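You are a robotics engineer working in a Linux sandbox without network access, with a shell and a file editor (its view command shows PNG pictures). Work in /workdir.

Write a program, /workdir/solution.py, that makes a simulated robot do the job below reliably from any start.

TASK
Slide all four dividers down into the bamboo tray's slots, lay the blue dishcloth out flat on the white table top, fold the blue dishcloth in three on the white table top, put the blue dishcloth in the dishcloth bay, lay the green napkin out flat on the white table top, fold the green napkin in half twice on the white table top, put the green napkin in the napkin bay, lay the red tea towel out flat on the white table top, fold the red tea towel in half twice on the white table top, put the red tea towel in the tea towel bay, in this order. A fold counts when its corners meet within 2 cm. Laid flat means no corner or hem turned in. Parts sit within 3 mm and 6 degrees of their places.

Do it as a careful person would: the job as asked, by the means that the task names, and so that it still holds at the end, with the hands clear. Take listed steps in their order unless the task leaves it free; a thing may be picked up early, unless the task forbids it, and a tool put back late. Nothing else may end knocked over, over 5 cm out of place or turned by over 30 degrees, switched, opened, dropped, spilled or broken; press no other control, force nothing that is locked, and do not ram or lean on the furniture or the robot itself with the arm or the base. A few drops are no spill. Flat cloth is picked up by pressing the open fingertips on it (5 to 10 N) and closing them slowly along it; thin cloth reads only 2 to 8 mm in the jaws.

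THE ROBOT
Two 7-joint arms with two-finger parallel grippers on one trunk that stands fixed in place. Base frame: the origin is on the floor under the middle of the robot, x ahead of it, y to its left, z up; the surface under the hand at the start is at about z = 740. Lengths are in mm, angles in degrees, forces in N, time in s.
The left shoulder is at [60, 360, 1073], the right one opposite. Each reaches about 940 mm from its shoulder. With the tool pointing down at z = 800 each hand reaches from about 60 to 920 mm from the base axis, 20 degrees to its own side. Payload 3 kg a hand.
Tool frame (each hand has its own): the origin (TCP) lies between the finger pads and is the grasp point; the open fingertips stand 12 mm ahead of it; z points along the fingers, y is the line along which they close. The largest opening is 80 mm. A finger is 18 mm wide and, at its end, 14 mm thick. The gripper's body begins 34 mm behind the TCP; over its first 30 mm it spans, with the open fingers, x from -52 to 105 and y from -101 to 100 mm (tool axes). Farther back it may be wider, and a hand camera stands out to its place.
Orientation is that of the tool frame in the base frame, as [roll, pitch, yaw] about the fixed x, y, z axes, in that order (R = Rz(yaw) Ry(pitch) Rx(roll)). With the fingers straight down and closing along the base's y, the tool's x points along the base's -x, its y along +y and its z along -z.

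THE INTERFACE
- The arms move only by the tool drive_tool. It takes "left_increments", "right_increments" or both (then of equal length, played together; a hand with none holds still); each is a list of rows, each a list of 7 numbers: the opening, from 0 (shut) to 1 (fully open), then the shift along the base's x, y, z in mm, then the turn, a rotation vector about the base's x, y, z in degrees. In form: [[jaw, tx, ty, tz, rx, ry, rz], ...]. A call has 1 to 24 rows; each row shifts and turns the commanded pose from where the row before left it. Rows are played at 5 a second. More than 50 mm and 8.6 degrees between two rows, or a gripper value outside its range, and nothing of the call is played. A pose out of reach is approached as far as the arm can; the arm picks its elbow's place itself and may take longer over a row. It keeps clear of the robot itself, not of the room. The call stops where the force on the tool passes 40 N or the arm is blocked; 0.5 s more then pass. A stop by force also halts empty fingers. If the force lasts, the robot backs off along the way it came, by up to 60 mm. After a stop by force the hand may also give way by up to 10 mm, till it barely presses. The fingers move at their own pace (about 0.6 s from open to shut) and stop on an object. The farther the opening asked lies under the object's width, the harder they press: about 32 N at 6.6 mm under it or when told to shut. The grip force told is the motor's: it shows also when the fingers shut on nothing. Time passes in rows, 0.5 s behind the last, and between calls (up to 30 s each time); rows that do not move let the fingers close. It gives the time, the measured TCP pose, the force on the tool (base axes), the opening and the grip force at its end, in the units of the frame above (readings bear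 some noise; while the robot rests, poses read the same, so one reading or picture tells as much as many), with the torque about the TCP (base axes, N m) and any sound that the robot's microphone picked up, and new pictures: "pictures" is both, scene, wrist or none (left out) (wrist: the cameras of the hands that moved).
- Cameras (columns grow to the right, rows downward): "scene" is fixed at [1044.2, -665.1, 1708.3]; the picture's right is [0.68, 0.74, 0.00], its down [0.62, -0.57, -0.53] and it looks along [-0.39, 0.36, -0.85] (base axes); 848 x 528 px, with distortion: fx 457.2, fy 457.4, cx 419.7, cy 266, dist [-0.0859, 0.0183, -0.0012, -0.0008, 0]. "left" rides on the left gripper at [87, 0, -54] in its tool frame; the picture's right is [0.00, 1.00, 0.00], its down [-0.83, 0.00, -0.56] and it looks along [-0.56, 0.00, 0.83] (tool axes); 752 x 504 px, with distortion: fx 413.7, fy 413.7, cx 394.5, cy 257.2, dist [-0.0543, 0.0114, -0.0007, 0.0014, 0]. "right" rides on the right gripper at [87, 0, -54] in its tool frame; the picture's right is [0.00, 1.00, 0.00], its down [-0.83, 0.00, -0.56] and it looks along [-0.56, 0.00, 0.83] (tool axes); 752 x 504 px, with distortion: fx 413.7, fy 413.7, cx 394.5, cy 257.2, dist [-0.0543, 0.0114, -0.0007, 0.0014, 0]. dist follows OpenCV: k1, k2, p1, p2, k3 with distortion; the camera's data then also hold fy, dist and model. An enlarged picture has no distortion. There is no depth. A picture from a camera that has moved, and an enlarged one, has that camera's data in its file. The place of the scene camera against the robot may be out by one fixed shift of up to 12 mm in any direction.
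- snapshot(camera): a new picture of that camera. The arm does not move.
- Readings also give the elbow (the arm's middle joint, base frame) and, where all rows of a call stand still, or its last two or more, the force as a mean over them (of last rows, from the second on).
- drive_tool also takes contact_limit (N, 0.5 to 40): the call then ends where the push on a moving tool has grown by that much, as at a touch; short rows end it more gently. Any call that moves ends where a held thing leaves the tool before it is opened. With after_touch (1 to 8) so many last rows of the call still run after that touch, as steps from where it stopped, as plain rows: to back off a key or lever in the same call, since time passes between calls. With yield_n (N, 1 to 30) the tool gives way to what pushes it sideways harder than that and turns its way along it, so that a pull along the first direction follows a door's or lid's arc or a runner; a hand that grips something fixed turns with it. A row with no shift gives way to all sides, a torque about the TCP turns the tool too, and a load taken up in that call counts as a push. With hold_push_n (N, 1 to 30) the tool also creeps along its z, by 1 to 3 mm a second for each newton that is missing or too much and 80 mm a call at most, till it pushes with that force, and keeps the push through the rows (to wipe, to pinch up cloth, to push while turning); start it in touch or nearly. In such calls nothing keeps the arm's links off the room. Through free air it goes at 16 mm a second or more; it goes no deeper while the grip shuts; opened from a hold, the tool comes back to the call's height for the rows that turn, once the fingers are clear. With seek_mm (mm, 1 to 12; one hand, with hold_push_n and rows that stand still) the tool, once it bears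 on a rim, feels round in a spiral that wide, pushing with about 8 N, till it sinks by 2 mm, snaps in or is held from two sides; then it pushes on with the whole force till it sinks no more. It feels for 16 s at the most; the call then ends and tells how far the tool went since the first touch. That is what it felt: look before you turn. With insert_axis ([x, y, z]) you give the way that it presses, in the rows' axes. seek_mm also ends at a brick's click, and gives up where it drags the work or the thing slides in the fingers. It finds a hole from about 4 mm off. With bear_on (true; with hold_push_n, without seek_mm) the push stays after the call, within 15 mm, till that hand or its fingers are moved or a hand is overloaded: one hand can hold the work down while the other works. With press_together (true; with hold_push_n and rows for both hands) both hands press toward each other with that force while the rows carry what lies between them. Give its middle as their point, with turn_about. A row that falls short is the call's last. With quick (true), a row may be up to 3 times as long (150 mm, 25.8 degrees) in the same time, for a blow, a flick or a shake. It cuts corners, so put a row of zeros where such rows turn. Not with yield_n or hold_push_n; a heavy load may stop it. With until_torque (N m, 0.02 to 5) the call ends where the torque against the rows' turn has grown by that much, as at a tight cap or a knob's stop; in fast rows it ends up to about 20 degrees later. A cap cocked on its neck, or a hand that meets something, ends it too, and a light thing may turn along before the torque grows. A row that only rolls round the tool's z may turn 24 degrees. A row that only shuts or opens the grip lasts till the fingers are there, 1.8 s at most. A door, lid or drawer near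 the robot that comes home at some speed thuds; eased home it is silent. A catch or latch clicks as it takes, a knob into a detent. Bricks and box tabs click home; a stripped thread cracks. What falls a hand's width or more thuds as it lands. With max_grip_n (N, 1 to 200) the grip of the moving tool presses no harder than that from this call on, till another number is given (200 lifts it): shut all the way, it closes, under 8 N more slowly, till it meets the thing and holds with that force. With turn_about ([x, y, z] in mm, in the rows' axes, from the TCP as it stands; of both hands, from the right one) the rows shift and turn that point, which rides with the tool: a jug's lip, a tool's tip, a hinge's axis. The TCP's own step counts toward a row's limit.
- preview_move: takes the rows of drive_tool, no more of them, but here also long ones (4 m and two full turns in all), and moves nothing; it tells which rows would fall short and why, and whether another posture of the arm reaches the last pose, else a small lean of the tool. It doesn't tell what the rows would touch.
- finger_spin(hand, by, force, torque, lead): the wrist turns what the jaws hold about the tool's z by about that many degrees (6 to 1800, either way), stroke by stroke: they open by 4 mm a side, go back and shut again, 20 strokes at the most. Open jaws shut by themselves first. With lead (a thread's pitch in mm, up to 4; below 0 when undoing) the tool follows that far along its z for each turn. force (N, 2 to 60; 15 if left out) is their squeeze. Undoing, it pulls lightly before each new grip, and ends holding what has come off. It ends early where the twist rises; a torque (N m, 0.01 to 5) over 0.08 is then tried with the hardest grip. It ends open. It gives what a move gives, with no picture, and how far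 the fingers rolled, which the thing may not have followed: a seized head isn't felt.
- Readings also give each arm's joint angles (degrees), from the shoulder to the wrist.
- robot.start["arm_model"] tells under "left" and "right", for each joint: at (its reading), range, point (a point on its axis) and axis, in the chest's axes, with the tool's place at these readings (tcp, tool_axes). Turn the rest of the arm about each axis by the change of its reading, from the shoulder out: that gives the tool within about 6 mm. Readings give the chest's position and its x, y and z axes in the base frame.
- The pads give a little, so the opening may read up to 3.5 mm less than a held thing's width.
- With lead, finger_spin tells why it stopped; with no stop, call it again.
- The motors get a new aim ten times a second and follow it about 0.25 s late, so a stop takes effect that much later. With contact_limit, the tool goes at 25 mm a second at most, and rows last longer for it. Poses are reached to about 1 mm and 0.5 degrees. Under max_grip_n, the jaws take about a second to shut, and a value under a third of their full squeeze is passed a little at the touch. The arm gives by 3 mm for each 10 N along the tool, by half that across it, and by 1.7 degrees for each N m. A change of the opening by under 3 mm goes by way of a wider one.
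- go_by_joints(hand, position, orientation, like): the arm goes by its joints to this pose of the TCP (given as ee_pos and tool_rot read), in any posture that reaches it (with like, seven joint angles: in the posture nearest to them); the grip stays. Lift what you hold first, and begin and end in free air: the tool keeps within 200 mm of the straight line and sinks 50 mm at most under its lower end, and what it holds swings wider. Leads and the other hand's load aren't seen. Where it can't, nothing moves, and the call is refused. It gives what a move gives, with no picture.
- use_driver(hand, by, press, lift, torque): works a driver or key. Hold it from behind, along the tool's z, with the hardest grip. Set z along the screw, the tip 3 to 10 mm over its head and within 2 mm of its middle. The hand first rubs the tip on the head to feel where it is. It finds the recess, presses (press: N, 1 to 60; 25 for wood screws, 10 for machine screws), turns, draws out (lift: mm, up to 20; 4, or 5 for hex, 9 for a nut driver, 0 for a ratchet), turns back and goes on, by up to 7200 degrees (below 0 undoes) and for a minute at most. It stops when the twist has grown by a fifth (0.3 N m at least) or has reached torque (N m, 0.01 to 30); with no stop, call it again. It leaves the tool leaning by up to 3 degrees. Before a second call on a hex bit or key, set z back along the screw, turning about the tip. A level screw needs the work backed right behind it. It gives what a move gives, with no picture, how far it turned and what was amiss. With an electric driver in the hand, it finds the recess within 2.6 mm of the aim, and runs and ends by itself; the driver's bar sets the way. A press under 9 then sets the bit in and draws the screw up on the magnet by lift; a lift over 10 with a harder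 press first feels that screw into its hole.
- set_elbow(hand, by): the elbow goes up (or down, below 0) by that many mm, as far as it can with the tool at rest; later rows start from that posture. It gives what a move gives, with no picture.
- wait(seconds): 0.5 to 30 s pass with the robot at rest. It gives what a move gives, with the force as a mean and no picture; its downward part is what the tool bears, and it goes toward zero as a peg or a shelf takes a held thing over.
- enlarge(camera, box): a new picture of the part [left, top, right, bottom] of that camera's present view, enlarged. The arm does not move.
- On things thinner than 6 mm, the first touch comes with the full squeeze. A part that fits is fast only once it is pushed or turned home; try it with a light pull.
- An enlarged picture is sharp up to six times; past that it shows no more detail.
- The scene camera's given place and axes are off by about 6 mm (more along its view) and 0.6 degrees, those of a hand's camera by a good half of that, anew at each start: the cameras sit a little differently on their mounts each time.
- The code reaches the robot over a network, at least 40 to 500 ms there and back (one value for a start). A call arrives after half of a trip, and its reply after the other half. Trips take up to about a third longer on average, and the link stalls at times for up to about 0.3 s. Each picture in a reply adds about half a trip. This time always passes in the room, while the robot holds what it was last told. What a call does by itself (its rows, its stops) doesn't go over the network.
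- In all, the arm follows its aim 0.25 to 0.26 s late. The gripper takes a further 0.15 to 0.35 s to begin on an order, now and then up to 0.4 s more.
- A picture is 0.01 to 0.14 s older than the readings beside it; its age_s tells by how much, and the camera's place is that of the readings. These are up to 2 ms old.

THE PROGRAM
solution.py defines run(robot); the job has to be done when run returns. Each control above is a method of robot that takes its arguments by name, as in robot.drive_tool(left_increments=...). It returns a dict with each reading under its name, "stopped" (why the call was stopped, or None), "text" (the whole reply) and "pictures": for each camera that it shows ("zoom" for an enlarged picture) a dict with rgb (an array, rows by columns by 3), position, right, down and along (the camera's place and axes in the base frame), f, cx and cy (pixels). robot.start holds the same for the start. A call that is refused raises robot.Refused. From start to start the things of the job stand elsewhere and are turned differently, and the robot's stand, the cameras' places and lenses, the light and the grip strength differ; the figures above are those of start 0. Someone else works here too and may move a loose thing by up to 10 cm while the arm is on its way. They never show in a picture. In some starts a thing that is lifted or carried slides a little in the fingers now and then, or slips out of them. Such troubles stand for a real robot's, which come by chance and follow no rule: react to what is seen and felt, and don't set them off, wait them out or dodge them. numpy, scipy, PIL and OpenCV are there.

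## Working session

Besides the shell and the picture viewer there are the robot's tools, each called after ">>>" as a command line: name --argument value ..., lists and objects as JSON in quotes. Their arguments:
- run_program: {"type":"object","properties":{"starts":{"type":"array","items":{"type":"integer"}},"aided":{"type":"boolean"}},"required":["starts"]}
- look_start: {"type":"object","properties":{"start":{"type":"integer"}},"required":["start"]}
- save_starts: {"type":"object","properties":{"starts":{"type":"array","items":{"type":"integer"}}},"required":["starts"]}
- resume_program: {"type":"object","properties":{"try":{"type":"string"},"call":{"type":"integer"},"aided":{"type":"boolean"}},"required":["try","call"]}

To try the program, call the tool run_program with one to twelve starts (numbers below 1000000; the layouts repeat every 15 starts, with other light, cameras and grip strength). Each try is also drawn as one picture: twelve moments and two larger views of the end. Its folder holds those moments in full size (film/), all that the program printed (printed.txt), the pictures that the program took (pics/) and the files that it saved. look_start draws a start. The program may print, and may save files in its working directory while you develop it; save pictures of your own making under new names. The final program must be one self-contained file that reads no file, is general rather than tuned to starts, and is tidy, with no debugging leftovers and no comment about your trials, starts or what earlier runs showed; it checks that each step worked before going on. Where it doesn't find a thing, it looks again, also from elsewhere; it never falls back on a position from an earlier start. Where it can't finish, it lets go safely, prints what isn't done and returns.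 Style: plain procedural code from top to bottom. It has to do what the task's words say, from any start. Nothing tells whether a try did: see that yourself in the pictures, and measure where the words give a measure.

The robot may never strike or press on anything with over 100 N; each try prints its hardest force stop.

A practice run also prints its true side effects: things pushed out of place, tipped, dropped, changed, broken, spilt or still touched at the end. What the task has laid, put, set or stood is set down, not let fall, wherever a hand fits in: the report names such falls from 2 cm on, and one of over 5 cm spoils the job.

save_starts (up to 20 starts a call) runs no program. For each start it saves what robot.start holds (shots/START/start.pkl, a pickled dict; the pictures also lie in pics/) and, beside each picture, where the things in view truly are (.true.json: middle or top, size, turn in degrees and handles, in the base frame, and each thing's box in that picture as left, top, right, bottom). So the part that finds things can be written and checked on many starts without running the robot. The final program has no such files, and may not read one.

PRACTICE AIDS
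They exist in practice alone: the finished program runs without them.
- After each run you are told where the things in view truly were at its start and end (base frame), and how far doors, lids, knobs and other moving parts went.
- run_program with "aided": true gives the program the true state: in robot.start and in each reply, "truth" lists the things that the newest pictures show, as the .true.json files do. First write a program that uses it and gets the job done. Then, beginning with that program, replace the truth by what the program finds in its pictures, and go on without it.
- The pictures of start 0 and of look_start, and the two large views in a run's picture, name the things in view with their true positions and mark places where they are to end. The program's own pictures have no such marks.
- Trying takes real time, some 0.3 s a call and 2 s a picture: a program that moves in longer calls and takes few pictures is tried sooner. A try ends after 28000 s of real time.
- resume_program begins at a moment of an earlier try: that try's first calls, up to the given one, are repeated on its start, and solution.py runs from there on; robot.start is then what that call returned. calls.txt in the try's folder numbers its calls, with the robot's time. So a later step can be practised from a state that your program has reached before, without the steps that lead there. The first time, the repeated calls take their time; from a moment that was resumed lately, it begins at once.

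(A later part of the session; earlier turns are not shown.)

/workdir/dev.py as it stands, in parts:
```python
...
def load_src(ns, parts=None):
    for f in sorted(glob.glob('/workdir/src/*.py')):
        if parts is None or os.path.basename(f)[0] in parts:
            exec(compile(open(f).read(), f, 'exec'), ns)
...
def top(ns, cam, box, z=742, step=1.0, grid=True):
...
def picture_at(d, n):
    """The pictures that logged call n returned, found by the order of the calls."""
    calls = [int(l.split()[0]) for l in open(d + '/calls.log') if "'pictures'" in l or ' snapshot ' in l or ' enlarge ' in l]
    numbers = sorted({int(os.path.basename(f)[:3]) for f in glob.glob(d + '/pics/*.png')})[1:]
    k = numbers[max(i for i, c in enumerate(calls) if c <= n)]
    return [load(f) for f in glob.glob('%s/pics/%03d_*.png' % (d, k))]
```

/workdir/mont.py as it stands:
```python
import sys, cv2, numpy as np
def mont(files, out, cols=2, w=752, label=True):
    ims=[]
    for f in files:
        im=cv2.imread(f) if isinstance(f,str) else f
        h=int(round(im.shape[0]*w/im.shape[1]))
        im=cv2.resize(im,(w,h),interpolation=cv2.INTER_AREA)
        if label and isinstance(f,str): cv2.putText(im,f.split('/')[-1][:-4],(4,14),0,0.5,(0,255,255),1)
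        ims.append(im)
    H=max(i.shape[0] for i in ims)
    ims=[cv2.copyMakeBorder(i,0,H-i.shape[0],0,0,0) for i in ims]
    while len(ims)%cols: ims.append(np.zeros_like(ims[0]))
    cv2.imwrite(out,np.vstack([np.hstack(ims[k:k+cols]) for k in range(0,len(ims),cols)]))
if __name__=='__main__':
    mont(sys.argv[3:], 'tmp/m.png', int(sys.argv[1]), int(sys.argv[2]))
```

View /workdir/tmp/m.png

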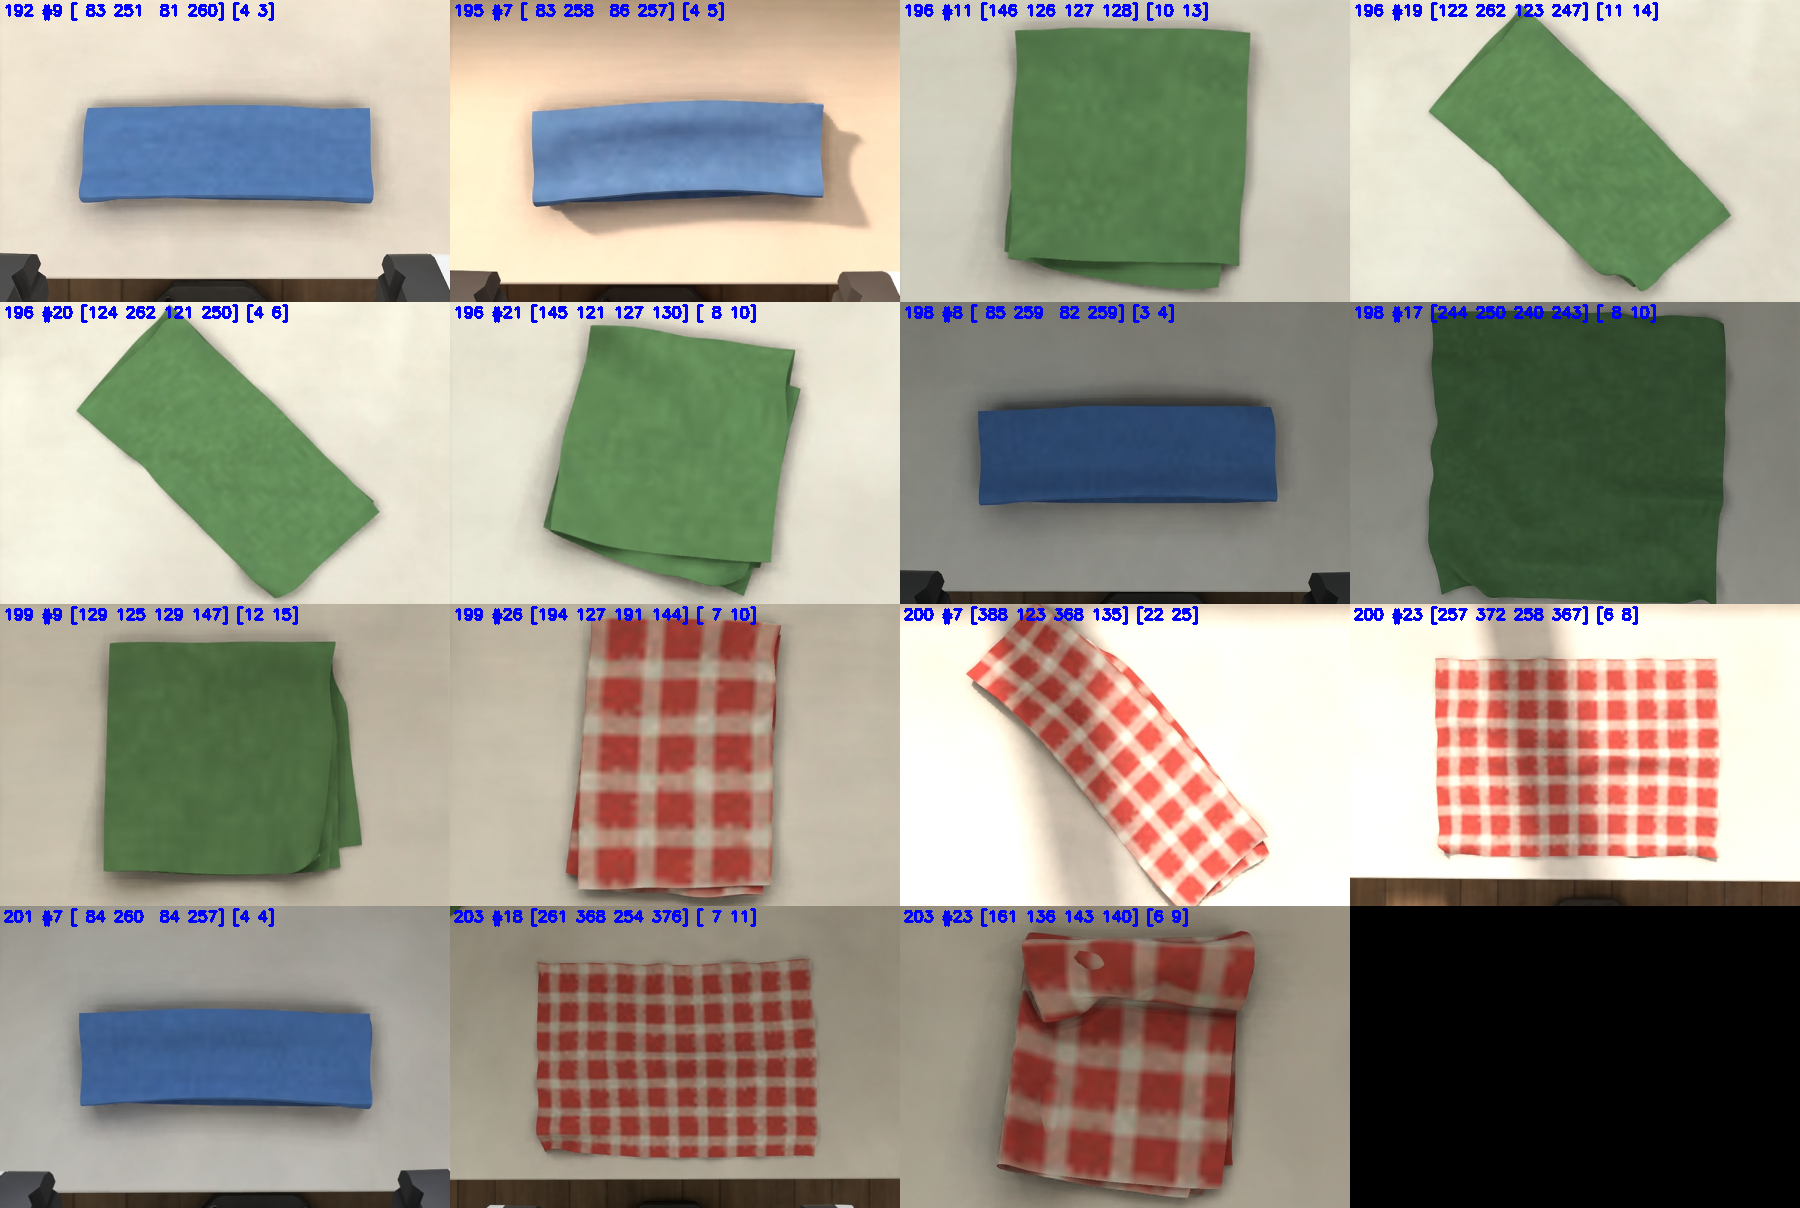

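```bash
cd /workdir; sed -n '/shot 15 /,/CLOTH red/p' runs/040_start199/notes.txt | cut -c1-170; n=$(grep "covered 0.78" runs/040_start199/notes.txt | sed 's/\[\([0-9]*\) .*/\1/'); sed -n "$((n-3)),$((n+3))p" runs/040_start199/calls.log | cut -c1-330; sed -n 316,323p runs/040_start203/calls.log | cut -c1-480; python3 - <<E
import sys; sys.path.insert(0,'/workdir')
import dev,cv2,numpy as np,glob
from mont import mont
ns={}; dev.load_src(ns)
d='runs/040_start199'
a=dev.picture_at(d,$n)[0]; b=dev.picture_at(d,$n+3)
mont(sorted(glob.glob(d+'/r*.png'))[12:16]+[dev.top(ns,a,(350,850,-220,320),742,1.0)]+[c['rgb'][...,::-1].copy() for c in b],'tmp/m.png',4,440)
E
```

```text
[244 592] shot 15 draw 0.61 area 38222 at [535.9  29.1] [132.6 226.4 196.5 250.7] [17.2 22.6]
[249 604] drawn 850 0 {'left': array([99.9,  2. ,  0. ]), 'right': array([161.7,  -2. ,   0. ])} None
[251 609] shot 16 take 1 0.95 area 59359 at [618.8  13.8] [244.8 237.4 250.3 252.3] [14.4 21. ]
[255 623] pinch {'right': [60, 753.5, 2.7]}
[256 624] held {'right': [2.4, 0]}
[260 639] shot 17 partner B area 26107 at [703.   12.4] [160.4 309.8 160.4 309.8] [71.4 86.6]
[264 652] pinch {'left': [44, 755.1, 3.8]}
[265 654] held {'left': [2.6, 0]}
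[268 660] stretched 239 286 [2.6, 2.4] stopped in row 9 (right hand): the force on the tool changed by as muc
[272 670] shot 18 apex False area 19410 at [747.1  61.3] [ 95.1 321.8  95.1 321.8] [42.4 58.7]
[277 691] shot 19 partner False area 23067 at [691.3  33.7] [138.3 331.2 138.3 331.2] [ 68.6 111.8]
[281 704] pinch {'left': [60, 754.1, 6.7]}
[282 706] held {'left': [2.6, 1]}
[285 713] stretched 193 211 [2.3, 2.5] stopped in row 5 (left hand): the force on the tool changed by as much
[288 719] covered 0.78 True
[295 741] RESULT green napkin crumpled
[295 741] CLOTH red tea towel
285 real 1303 sim 712.7 drive_tool rows 16 {'contact_limit': 2.5} | l [699.7, 160.5, 1010.7] [-179.8, -0.1, 90.0] f [-0.1, -1.5, -0.1] w 2.3 j [-5, 27, 27, 94, -13, 63, -65] | r [700.4, -59.2, 1009.9] [180.0, -0.1, -90.3] f [0.1, 1.6, -0.4] w 2.5 j [22, 32, 5, 83, -3, 66, -63] || stops so far: 3, the hardest at 40 N / stopped in
286 real 1310 sim 715.7 drive_tool rows 11 {} | l [879.7, 156.5, 1000.0] [158.7, 5.2, 88.8] f [0.21, -0.11, -0.25] w 2.2 j [2, 52, 21, 58, -21, 50, -68] | r [880.0, -55.2, 999.9] [-148.0, 11.3, -86.5] f [0.74, 0.53, -0.09] w 2.5 j [18, 53, 4, 60, -5, 33, -68] || stops so far: 3, the hardest at 40 N
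287 real 1318 sim 718.7 drive_tool rows 11 {'quick': True} | l [441.3, 156.2, 762.9] [180.0, 0.1, 89.9] f [0.7, 0.0, -0.6] w 2.2 j [7, 24, 15, 146, -30, 12, -40] | r [442.1, -55.3, 763.3] [-180.0, 0.1, -89.7] f [0.1, 0.1, 0.1] w 2.5 j [33, 27, 5, 137, -8, 16, -46] || stops so far: 3, the hardest at 40 N
288 real 1320 sim None snapshot rows 0 {'camera': 'scene'}
289 real 1325 sim 721.2 drive_tool rows 1 {} | l [440.7, 156.8, 763.0] [180.0, 0.1, 89.8] f [-0.02, 0.05, 0.22] w 59.9 j [7, 24, 15, 146, -30, 12, -40] | r [442.1, -55.2, 763.3] [179.9, 0.1, -89.7] f [0.06, 0.15, -0.02] w 60.1 j [32, 27, 5, 137, -7, 16, -46] || stops so far: 3, the hardest at 40 N
290 real 1328 sim 722.5 drive_tool rows 2 {} | l [440.0, 156.2, 831.9] [180.0, 0.2, 89.8] f [1.0, 0.4, 1.0] w 59.9 j [-4, 11, 29, 150, -15, 21, -51] | r [442.3, -54.7, 833.1] [179.9, 0.1, -89.7] f [0.1, 0.4, -0.2] w 60.1 j [30, 16, 8, 139, -5, 25, -48] || stops so far: 3, the hardest at 40 N
291 real 1334 sim 725.6 drive_tool rows 8 {'pictures': 'wrist', 'quick': True} | l [506.3, 52.3, 1126.4] [179.5, -34.1, 0.4] f [-0.2, 0.5, -0.4] w 77.9 j [3, -17, 33, 136, -20, 32, -128] | r [418.4, -469.0, 1050.9] [179.8, -0.1, -179.8] f [0.2, -1.0, -0.2] w 60.1 j [-4, -30, -13, 151, -7, 59, -11] || stops so far: 3, the hardest
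316 real 1608 sim 763.0 drive_tool rows 4 {} | l [627.5, -7.8, 782.4] [180.0, 21.5, 134.8] f [1.0, 0.1, 0.3] w 3.9 j [-112, -51, 144, 104, 76, 26, -64] || stops so far: 4, the hardest at 40 N
317 real 1631 sim 773.6 drive_tool rows 12 {} | r [692.8, -70.7, 776.4] [179.9, 21.9, -45.0] f [0.2, 0.16, 0.19] w 3.9 j [-1, 59, 29, 79, -6, 57, -114] || stops so far: 4, the hardest at 40 N
318 real 1648 sim 778.5 drive_tool rows 15 {} | l [580.4, -7.4, 942.1] [179.7, 13.8, 90.6] f [-0.1, 0.3, 0.1] w 3.8 j [-110, -26, 140, 111, 40, 47, -83] | r [580.0, -96.5, 941.6] [-179.8, 13.5, -89.5] f [-1.2, 0.3, -1.5] w 3.9 j [-37, 28, 63, 123, -20, 39, -54] || stops so far: 4, the hardest at 40 N
319 real 1660 sim 782.0 drive_tool rows 11 {} | l [348.6, -3.1, 797.3] [179.8, 13.6, 90.3] f [-0.3, -3.4, -2.8] w 3.8 j [-98, -22, 156, 142, 71, 16, -97] | r [349.0, -94.6, 769.0] [-179.6, 13.8, -89.7] f [-0.5, 3.7, 2.1] w 3.9 j [6, 23, 28, 159, -5, -8, -54] || stops so far: 4, the hardest at 40 N ## left hand out of reach, approached as far as the arm can: row 11 (row 11: the arm would meet the other arm; short by 27.0 mm and 0.0 degrees)
320 real 1662 sim 782.9 drive_tool rows 1 {} | l [348.6, -4.0, 791.5] [179.8, 13.6, 90.3] f [-0.3, -1.0, -1.2] w 3.8 j [-98, -23, 157, 141, 73, 16, -99] | r [346.6, -95.4, 765.2] [179.7, 13.7, -90.3] f [0.0, 1.3, 1.3] w 3.9 j [6, 24, 28, 159, -4, -8, -54] || stops so far: 4, the hardest at 40 N ## left hand out of reach, approached as far as the arm can: row 1 (row 1: the arm would meet the other arm; short by 26.0 mm and 0.0 degrees)
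321 real 1665 sim 783.8 drive_tool rows 1 {} | l [348.6, -3.7, 791.5] [179.8, 13.6, 90.3] f [-0.4, -1.6, -1.8] w 3.8 j [-98, -23, 157, 141, 73, 16, -99] | r [346.3, -95.3, 765.2] [179.7, 13.3, -90.2] f [0.4, 2.0, 1.1] w 3.9 j [7, 24, 28, 159, -4, -7, -54] || stops so far: 4, the hardest at 40 N ## left hand out of reach, approached as far as the arm can: row 1 (row 1: the arm would meet the other arm; short by 26.0 mm and 0.0 degrees) / the right forearm leant on something, u
322 real 1667 sim 784.7 drive_tool rows 21 {} | l [349.0, -4.4, 791.3] [179.8, 13.6, 90.3] f [0.1, -3.1, -2.2] w 3.8 j [-98, -23, 157, 141, 73, 16, -99] | r [346.6, -96.1, 764.8] [179.7, 13.2, -90.3] f [0.4, 2.8, 2.5] w 3.9 j [7, 24, 28, 159, -4, -7, -54] || stops so far: 5, the hardest at 40 N / stopped in row 1 (left hand): the arm was blocked (forearm on the other arm); the commanded pose is now the measured one ## the left forearm leant on something, up to 12 N
323 real 1671 sim 786.0 drive_tool rows 2 {} | l [347.2, -4.2, 863.9] [179.8, 13.5, 90.2] f [0.1, -4.1, -2.7] w 3.8 j [-80, -11, 136, 148, 49, 19, -78] | r [344.7, -95.3, 834.4] [179.8, 13.3, -90.1] f [0.7, 3.9, 2.2] w 3.9 j [-31, 12, 67, 163, -2, 5, -53] || stops so far: 5, the hardest at 40 N ## the right forearm leant on something, up to 12 N
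```

View /workdir/tmp/m.png

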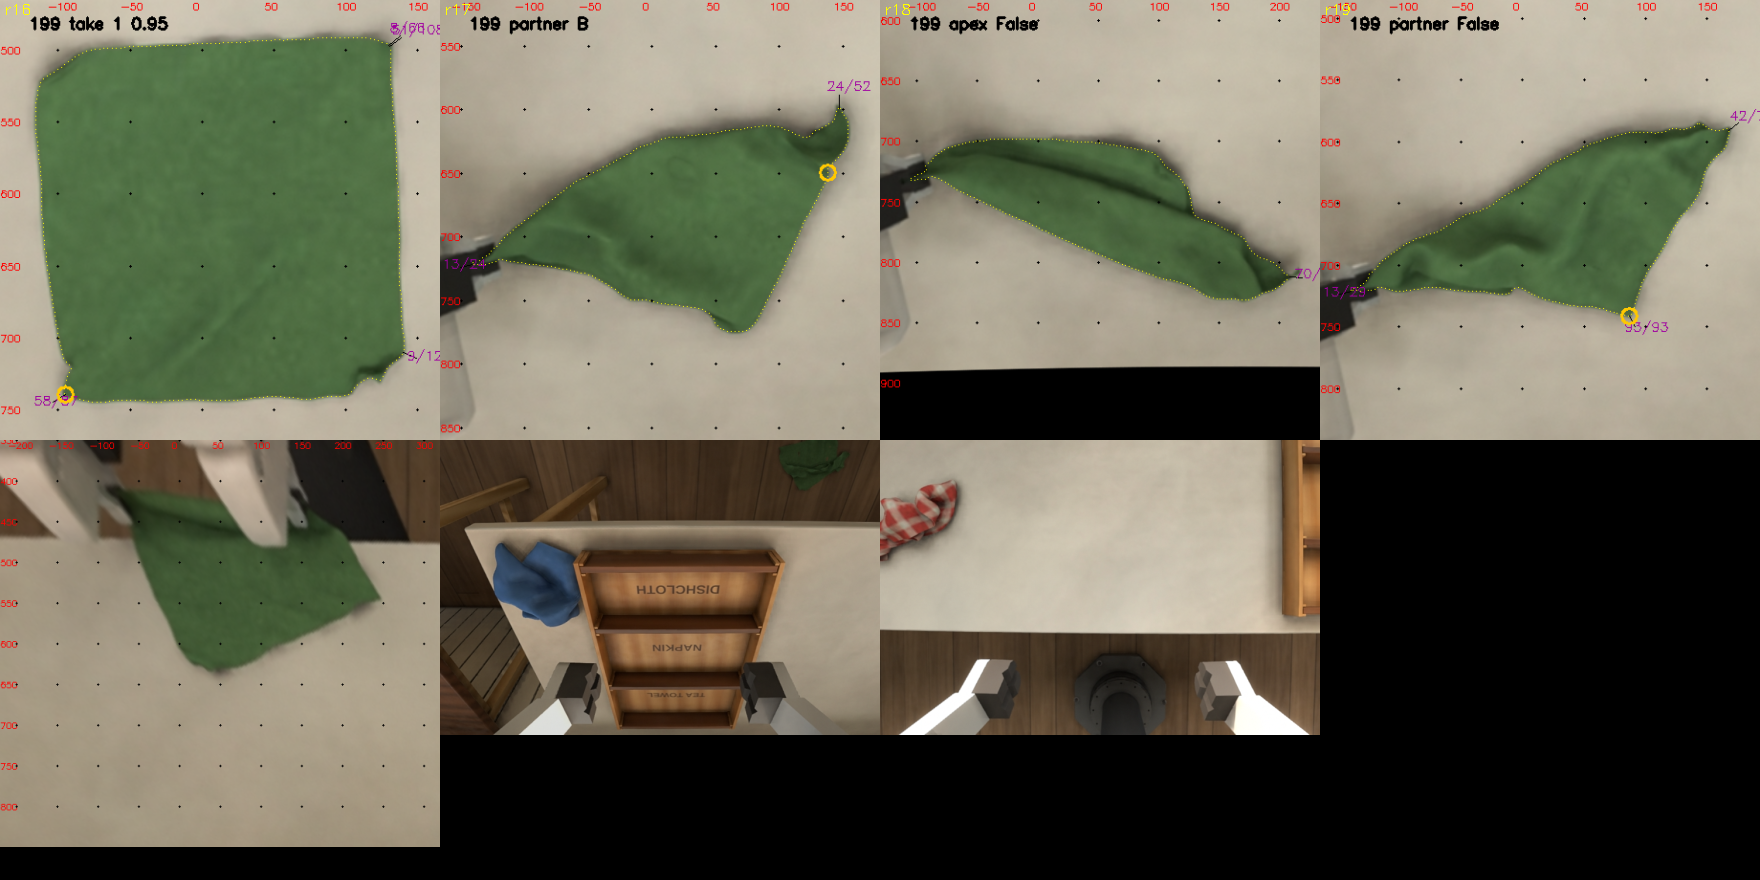

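```bash
cd /workdir && ls && wc -l src/*.py && cat src/a_motion.py
```

```text
__pycache__
build.py
crop.py
dev.py
ed.py
exp.py
exp10.py
exp11.py
exp12.py
exp13.py
exp14.py
exp2.py
exp3.py
exp4.py
exp5.py
exp6.py
exp7.py
exp8.py
exp9.py
fake.py
fake2.py
fake3.py
fake4.py
final.py
head.py
last.sh
lib0.py
mont.py
old
old_f_handling.txt
pics
pics.py
res1.py
res2.py
res3.py
res4.py
res5.py
res6.py
res7.py
res8.py
rounds.py
rs.py
runs
shots
show.sh
solution.py
src
start0
t1.py
t2.py
t3.py
t4.py
t5.py
t6.py
ti.sh
tmp
   192 src/a_motion.py
   124 src/b_camera.py
   240 src/c_wood.py
   385 src/d_dividers.py
   158 src/e_outline.py
   235 src/f_handling.py
   405 src/g_flatten.py
   220 src/h_folding.py
    49 src/i_run.py
  2008 total
import itertools
import math

import cv2
import numpy as np
from scipy import ndimage, optimize
from scipy.spatial.transform import Rotation

# Lengths are in mm, angles in degrees, forces in N; places are in the robot's base frame.
HANDS = ("left", "right")
DOWN = np.diag([-1.0, 1.0, -1.0])
UP = np.array([0.0, 0.0, 1.0])
SHOULDER = {"left": np.array([60.0, 360.0, 1073.0]), "right": np.array([60.0, -360.0, 1073.0])}
CAMERA_IN_TOOL = np.array([87.0, 0.0, -54.0])
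CAMERA_PITCH = 34.3
FINGERTIP = 12.0
TABLE = 740.0
TIME_LIMIT = 2300.0

state = {}


# ---------------------------------------------------------------- geometry

def unit(v):
    return np.asarray(v, float) / max(np.linalg.norm(v), 1e-9)


def heading(angle):
    return np.array([math.cos(math.radians(angle)), math.sin(math.radians(angle)), 0.0])


def bearing(v):
    return math.degrees(math.atan2(v[1], v[0]))


def wrap(angle, period=360.0):
    return (angle + period / 2) % period - period / 2


def turn(axis, angle):
    return Rotation.from_rotvec(unit(axis) * angle, degrees=True).as_matrix()


def at(p, z):
    return np.array([p[0], p[1], z], float)


def tool(yaw, lean=0.0, toward=0.0):
    """Fingers down, turned by yaw, their tips then swung by lean toward the given bearing."""
    return turn(heading(toward - 90), lean) @ turn(UP, yaw) @ DOWN


def reach_margin(hand, p, R):
    """How much farther the arm could stretch at this tool pose."""
    flange = np.asarray(p) - 207 * R[:, 2] - SHOULDER[hand]
    along = flange @ R[:, 2]
    return 700 - math.hypot(along, np.linalg.norm(flange - along * R[:, 2]) - 88)


# ---------------------------------------------------------------- motion

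def position(hand):
    return np.array(state["reply"][hand + "_ee_pos"], float)


def orientation(hand):
    return Rotation.from_euler("xyz", state["reply"][hand + "_tool_rot"], degrees=True).as_matrix()


def opening(hand):
    return state["reply"][hand + "_grip_width"]


def aim(hand):
    return state["aim"][hand]


def time_left():
    return state["reply"]["time"] < TIME_LIMIT


def take_reply(reply):
    """Keep the newest readings, and hold the tracked aim of each hand close to where it really is."""
    state["reply"] = reply
    for hand in HANDS:
        p, R, jaw = aim(hand)
        miss = position(hand) - p
        twist = Rotation.from_matrix(orientation(hand) @ R.T).as_rotvec()
        gain = 1.0 if np.linalg.norm(miss) > 2.5 or np.linalg.norm(twist) > 0.02 else 0.3
        state["aim"][hand] = (p + gain * miss, Rotation.from_rotvec(gain * twist).as_matrix() @ R, jaw)
    return reply


def way(hand, p=None, R=None, jaw=None, speed=240.0, rows=1):
    """A waypoint of one hand; what is left out stays as it is. jaw is the opening in mm."""
    return {hand: (p, R, jaw), "speed": speed, "rows": rows}


def both(*ways):
    """Waypoints of different hands, to be reached together."""
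    joined = {key: value for w in ways for key, value in w.items()}
    return {**joined, "speed": min(w["speed"] for w in ways), "rows": max(w["rows"] for w in ways)}


def yaw_and_swing(hand, R):
    """An orientation as a turn about the vertical, within the wrist's range, followed by a swing of the fingers."""
    quaternion = Rotation.from_matrix(R @ DOWN).as_quat()
    middle = 40.0 if hand == "right" else -40.0
    yaw = middle + wrap(2 * bearing(quaternion[[3, 2]]) - middle)
    return np.r_[yaw, Rotation.from_matrix(R @ tool(yaw).T).as_rotvec(degrees=True)]


def go(*ways, pictures=None, tries=3, **options):
    """Drive through the waypoints in as few calls as possible; a plain move that falls short is taken up again."""
    hands = [h for h in HANDS if any(h in w for w in ways)]
    quick = any(w["speed"] > 250 for w in ways)
    now = dict(state["aim"])
    steps = []
    for w in ways:
        legs, count = {}, w["rows"]
        for h in hands:
            goal = [now[h][i] if v is None else v for i, v in enumerate(w.get(h, (None,) * 3))]
            legs[h] = [np.r_[p, yaw_and_swing(h, R), jaw] for p, R, jaw in (now[h], goal)]
            change = legs[h][1] - legs[h][0]
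            count = max(count, math.ceil(np.linalg.norm(change[:3]) * 5 / w["speed"] - 1e-6),
                        math.ceil(1.1 * np.linalg.norm(change[3:7]) / (8.0 * max(1.0, w["speed"] / 250))))
        for k in range(count):
            rows = {}
            for h, (first, last) in legs.items():
                v = first + (last - first) * (k + 1) / count
                R = Rotation.from_rotvec(v[4:7], degrees=True).as_matrix() @ tool(v[3])
                spin = Rotation.from_matrix(R @ now[h][1].T).as_rotvec(degrees=True)
                rows[h] = [float(np.clip(v[7] / 80, 0, 1)), *map(float, v[:3] - now[h][0]), *map(float, spin)]
                now[h] = (v[:3], R, v[7])
            steps.append((rows, dict(now)))
    for first in range(0, len(steps), 24):
        part = steps[first:first + 24]
        arguments = {h + "_increments": [rows[h] for rows, _ in part] for h in hands}
        if pictures and first + 24 >= len(steps):
            arguments["pictures"] = pictures
        state["aim"] = {**state["aim"], **{h: part[-1][1][h] for h in hands}}
        reply = take_reply(state["robot"].drive_tool(**arguments, **options, **({"quick": True} if quick else {})))
        if reply["stopped"]:
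            break
        misses = [max(np.linalg.norm(position(h) - aims[h][0]) for h in hands) for _, aims in part]
        if misses[-1] > 15 and tries > 1 and not options:
            note("short", np.round(misses), tries)
            rest = steps[first + int(np.argmin(misses)):]
            return go(*[both(*[way(h, *aims[h]) for h in hands]) for _, aims in rest], pictures=pictures, tries=tries - 1)
    return reply


def begin(robot):
    state.update(robot=robot, reply=robot.start, aim={}, filled=[], white={}, mount={h: np.zeros(6) for h in HANDS})
    for hand in HANDS:
        shut = robot.start[hand + "_finger_force"] > 5
        state["aim"][hand] = (position(hand), orientation(hand), 0.0 if shut else min(opening(hand), 80.0))


def camera_pose(p, yaw, tilt=0.0):
    """The tool pose that puts a hand's camera at p, looking down; tilt swings its view toward yaw."""
    R = tool(yaw, tilt - CAMERA_PITCH, yaw)
    return np.asarray(p, float) - R @ CAMERA_IN_TOOL, R


def park(hand):
    side = 1 if hand == "left" else -1
    return way(hand, [420, 470 * side, 1050], tool(0), speed=450)


def unwind(hand):
    """Bring an arm whose shoulder has wound itself round back to its plain posture; the hand has to be in free air."""
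    if abs(state["reply"][hand + "_joint angles"][2]) > 60:
        note("unwind", hand, state["reply"][hand + "_joint angles"])
        try:
            take_reply(state["robot"].go_by_joints(hand=hand, position=[630, 340 if hand == "left" else -340, 1010],
                                                   orientation=[180, 0, 180], like=[0, 10, 0, 115, 0, 55, 0]))
        except state["robot"].Refused:
            pass


def viewpoint(hand, target, height, yaw, tilts=(0, 12, 24, 34)):
    """A tool pose in reach from which the camera has the target in view, as steeply as can be."""
    inward = unit(at(SHOULDER[hand] - at(target, 0), 0))
    for shift in range(0, 600, 20):
        for tilt in tilts:
            eye = at(target, TABLE + height) - heading(yaw) * height * math.tan(math.radians(tilt)) * 0.85
            p, R = camera_pose(eye + shift * inward, yaw, tilt)
            if reach_margin(hand, p, R) > 8:
                return p, R
    return p, R
```

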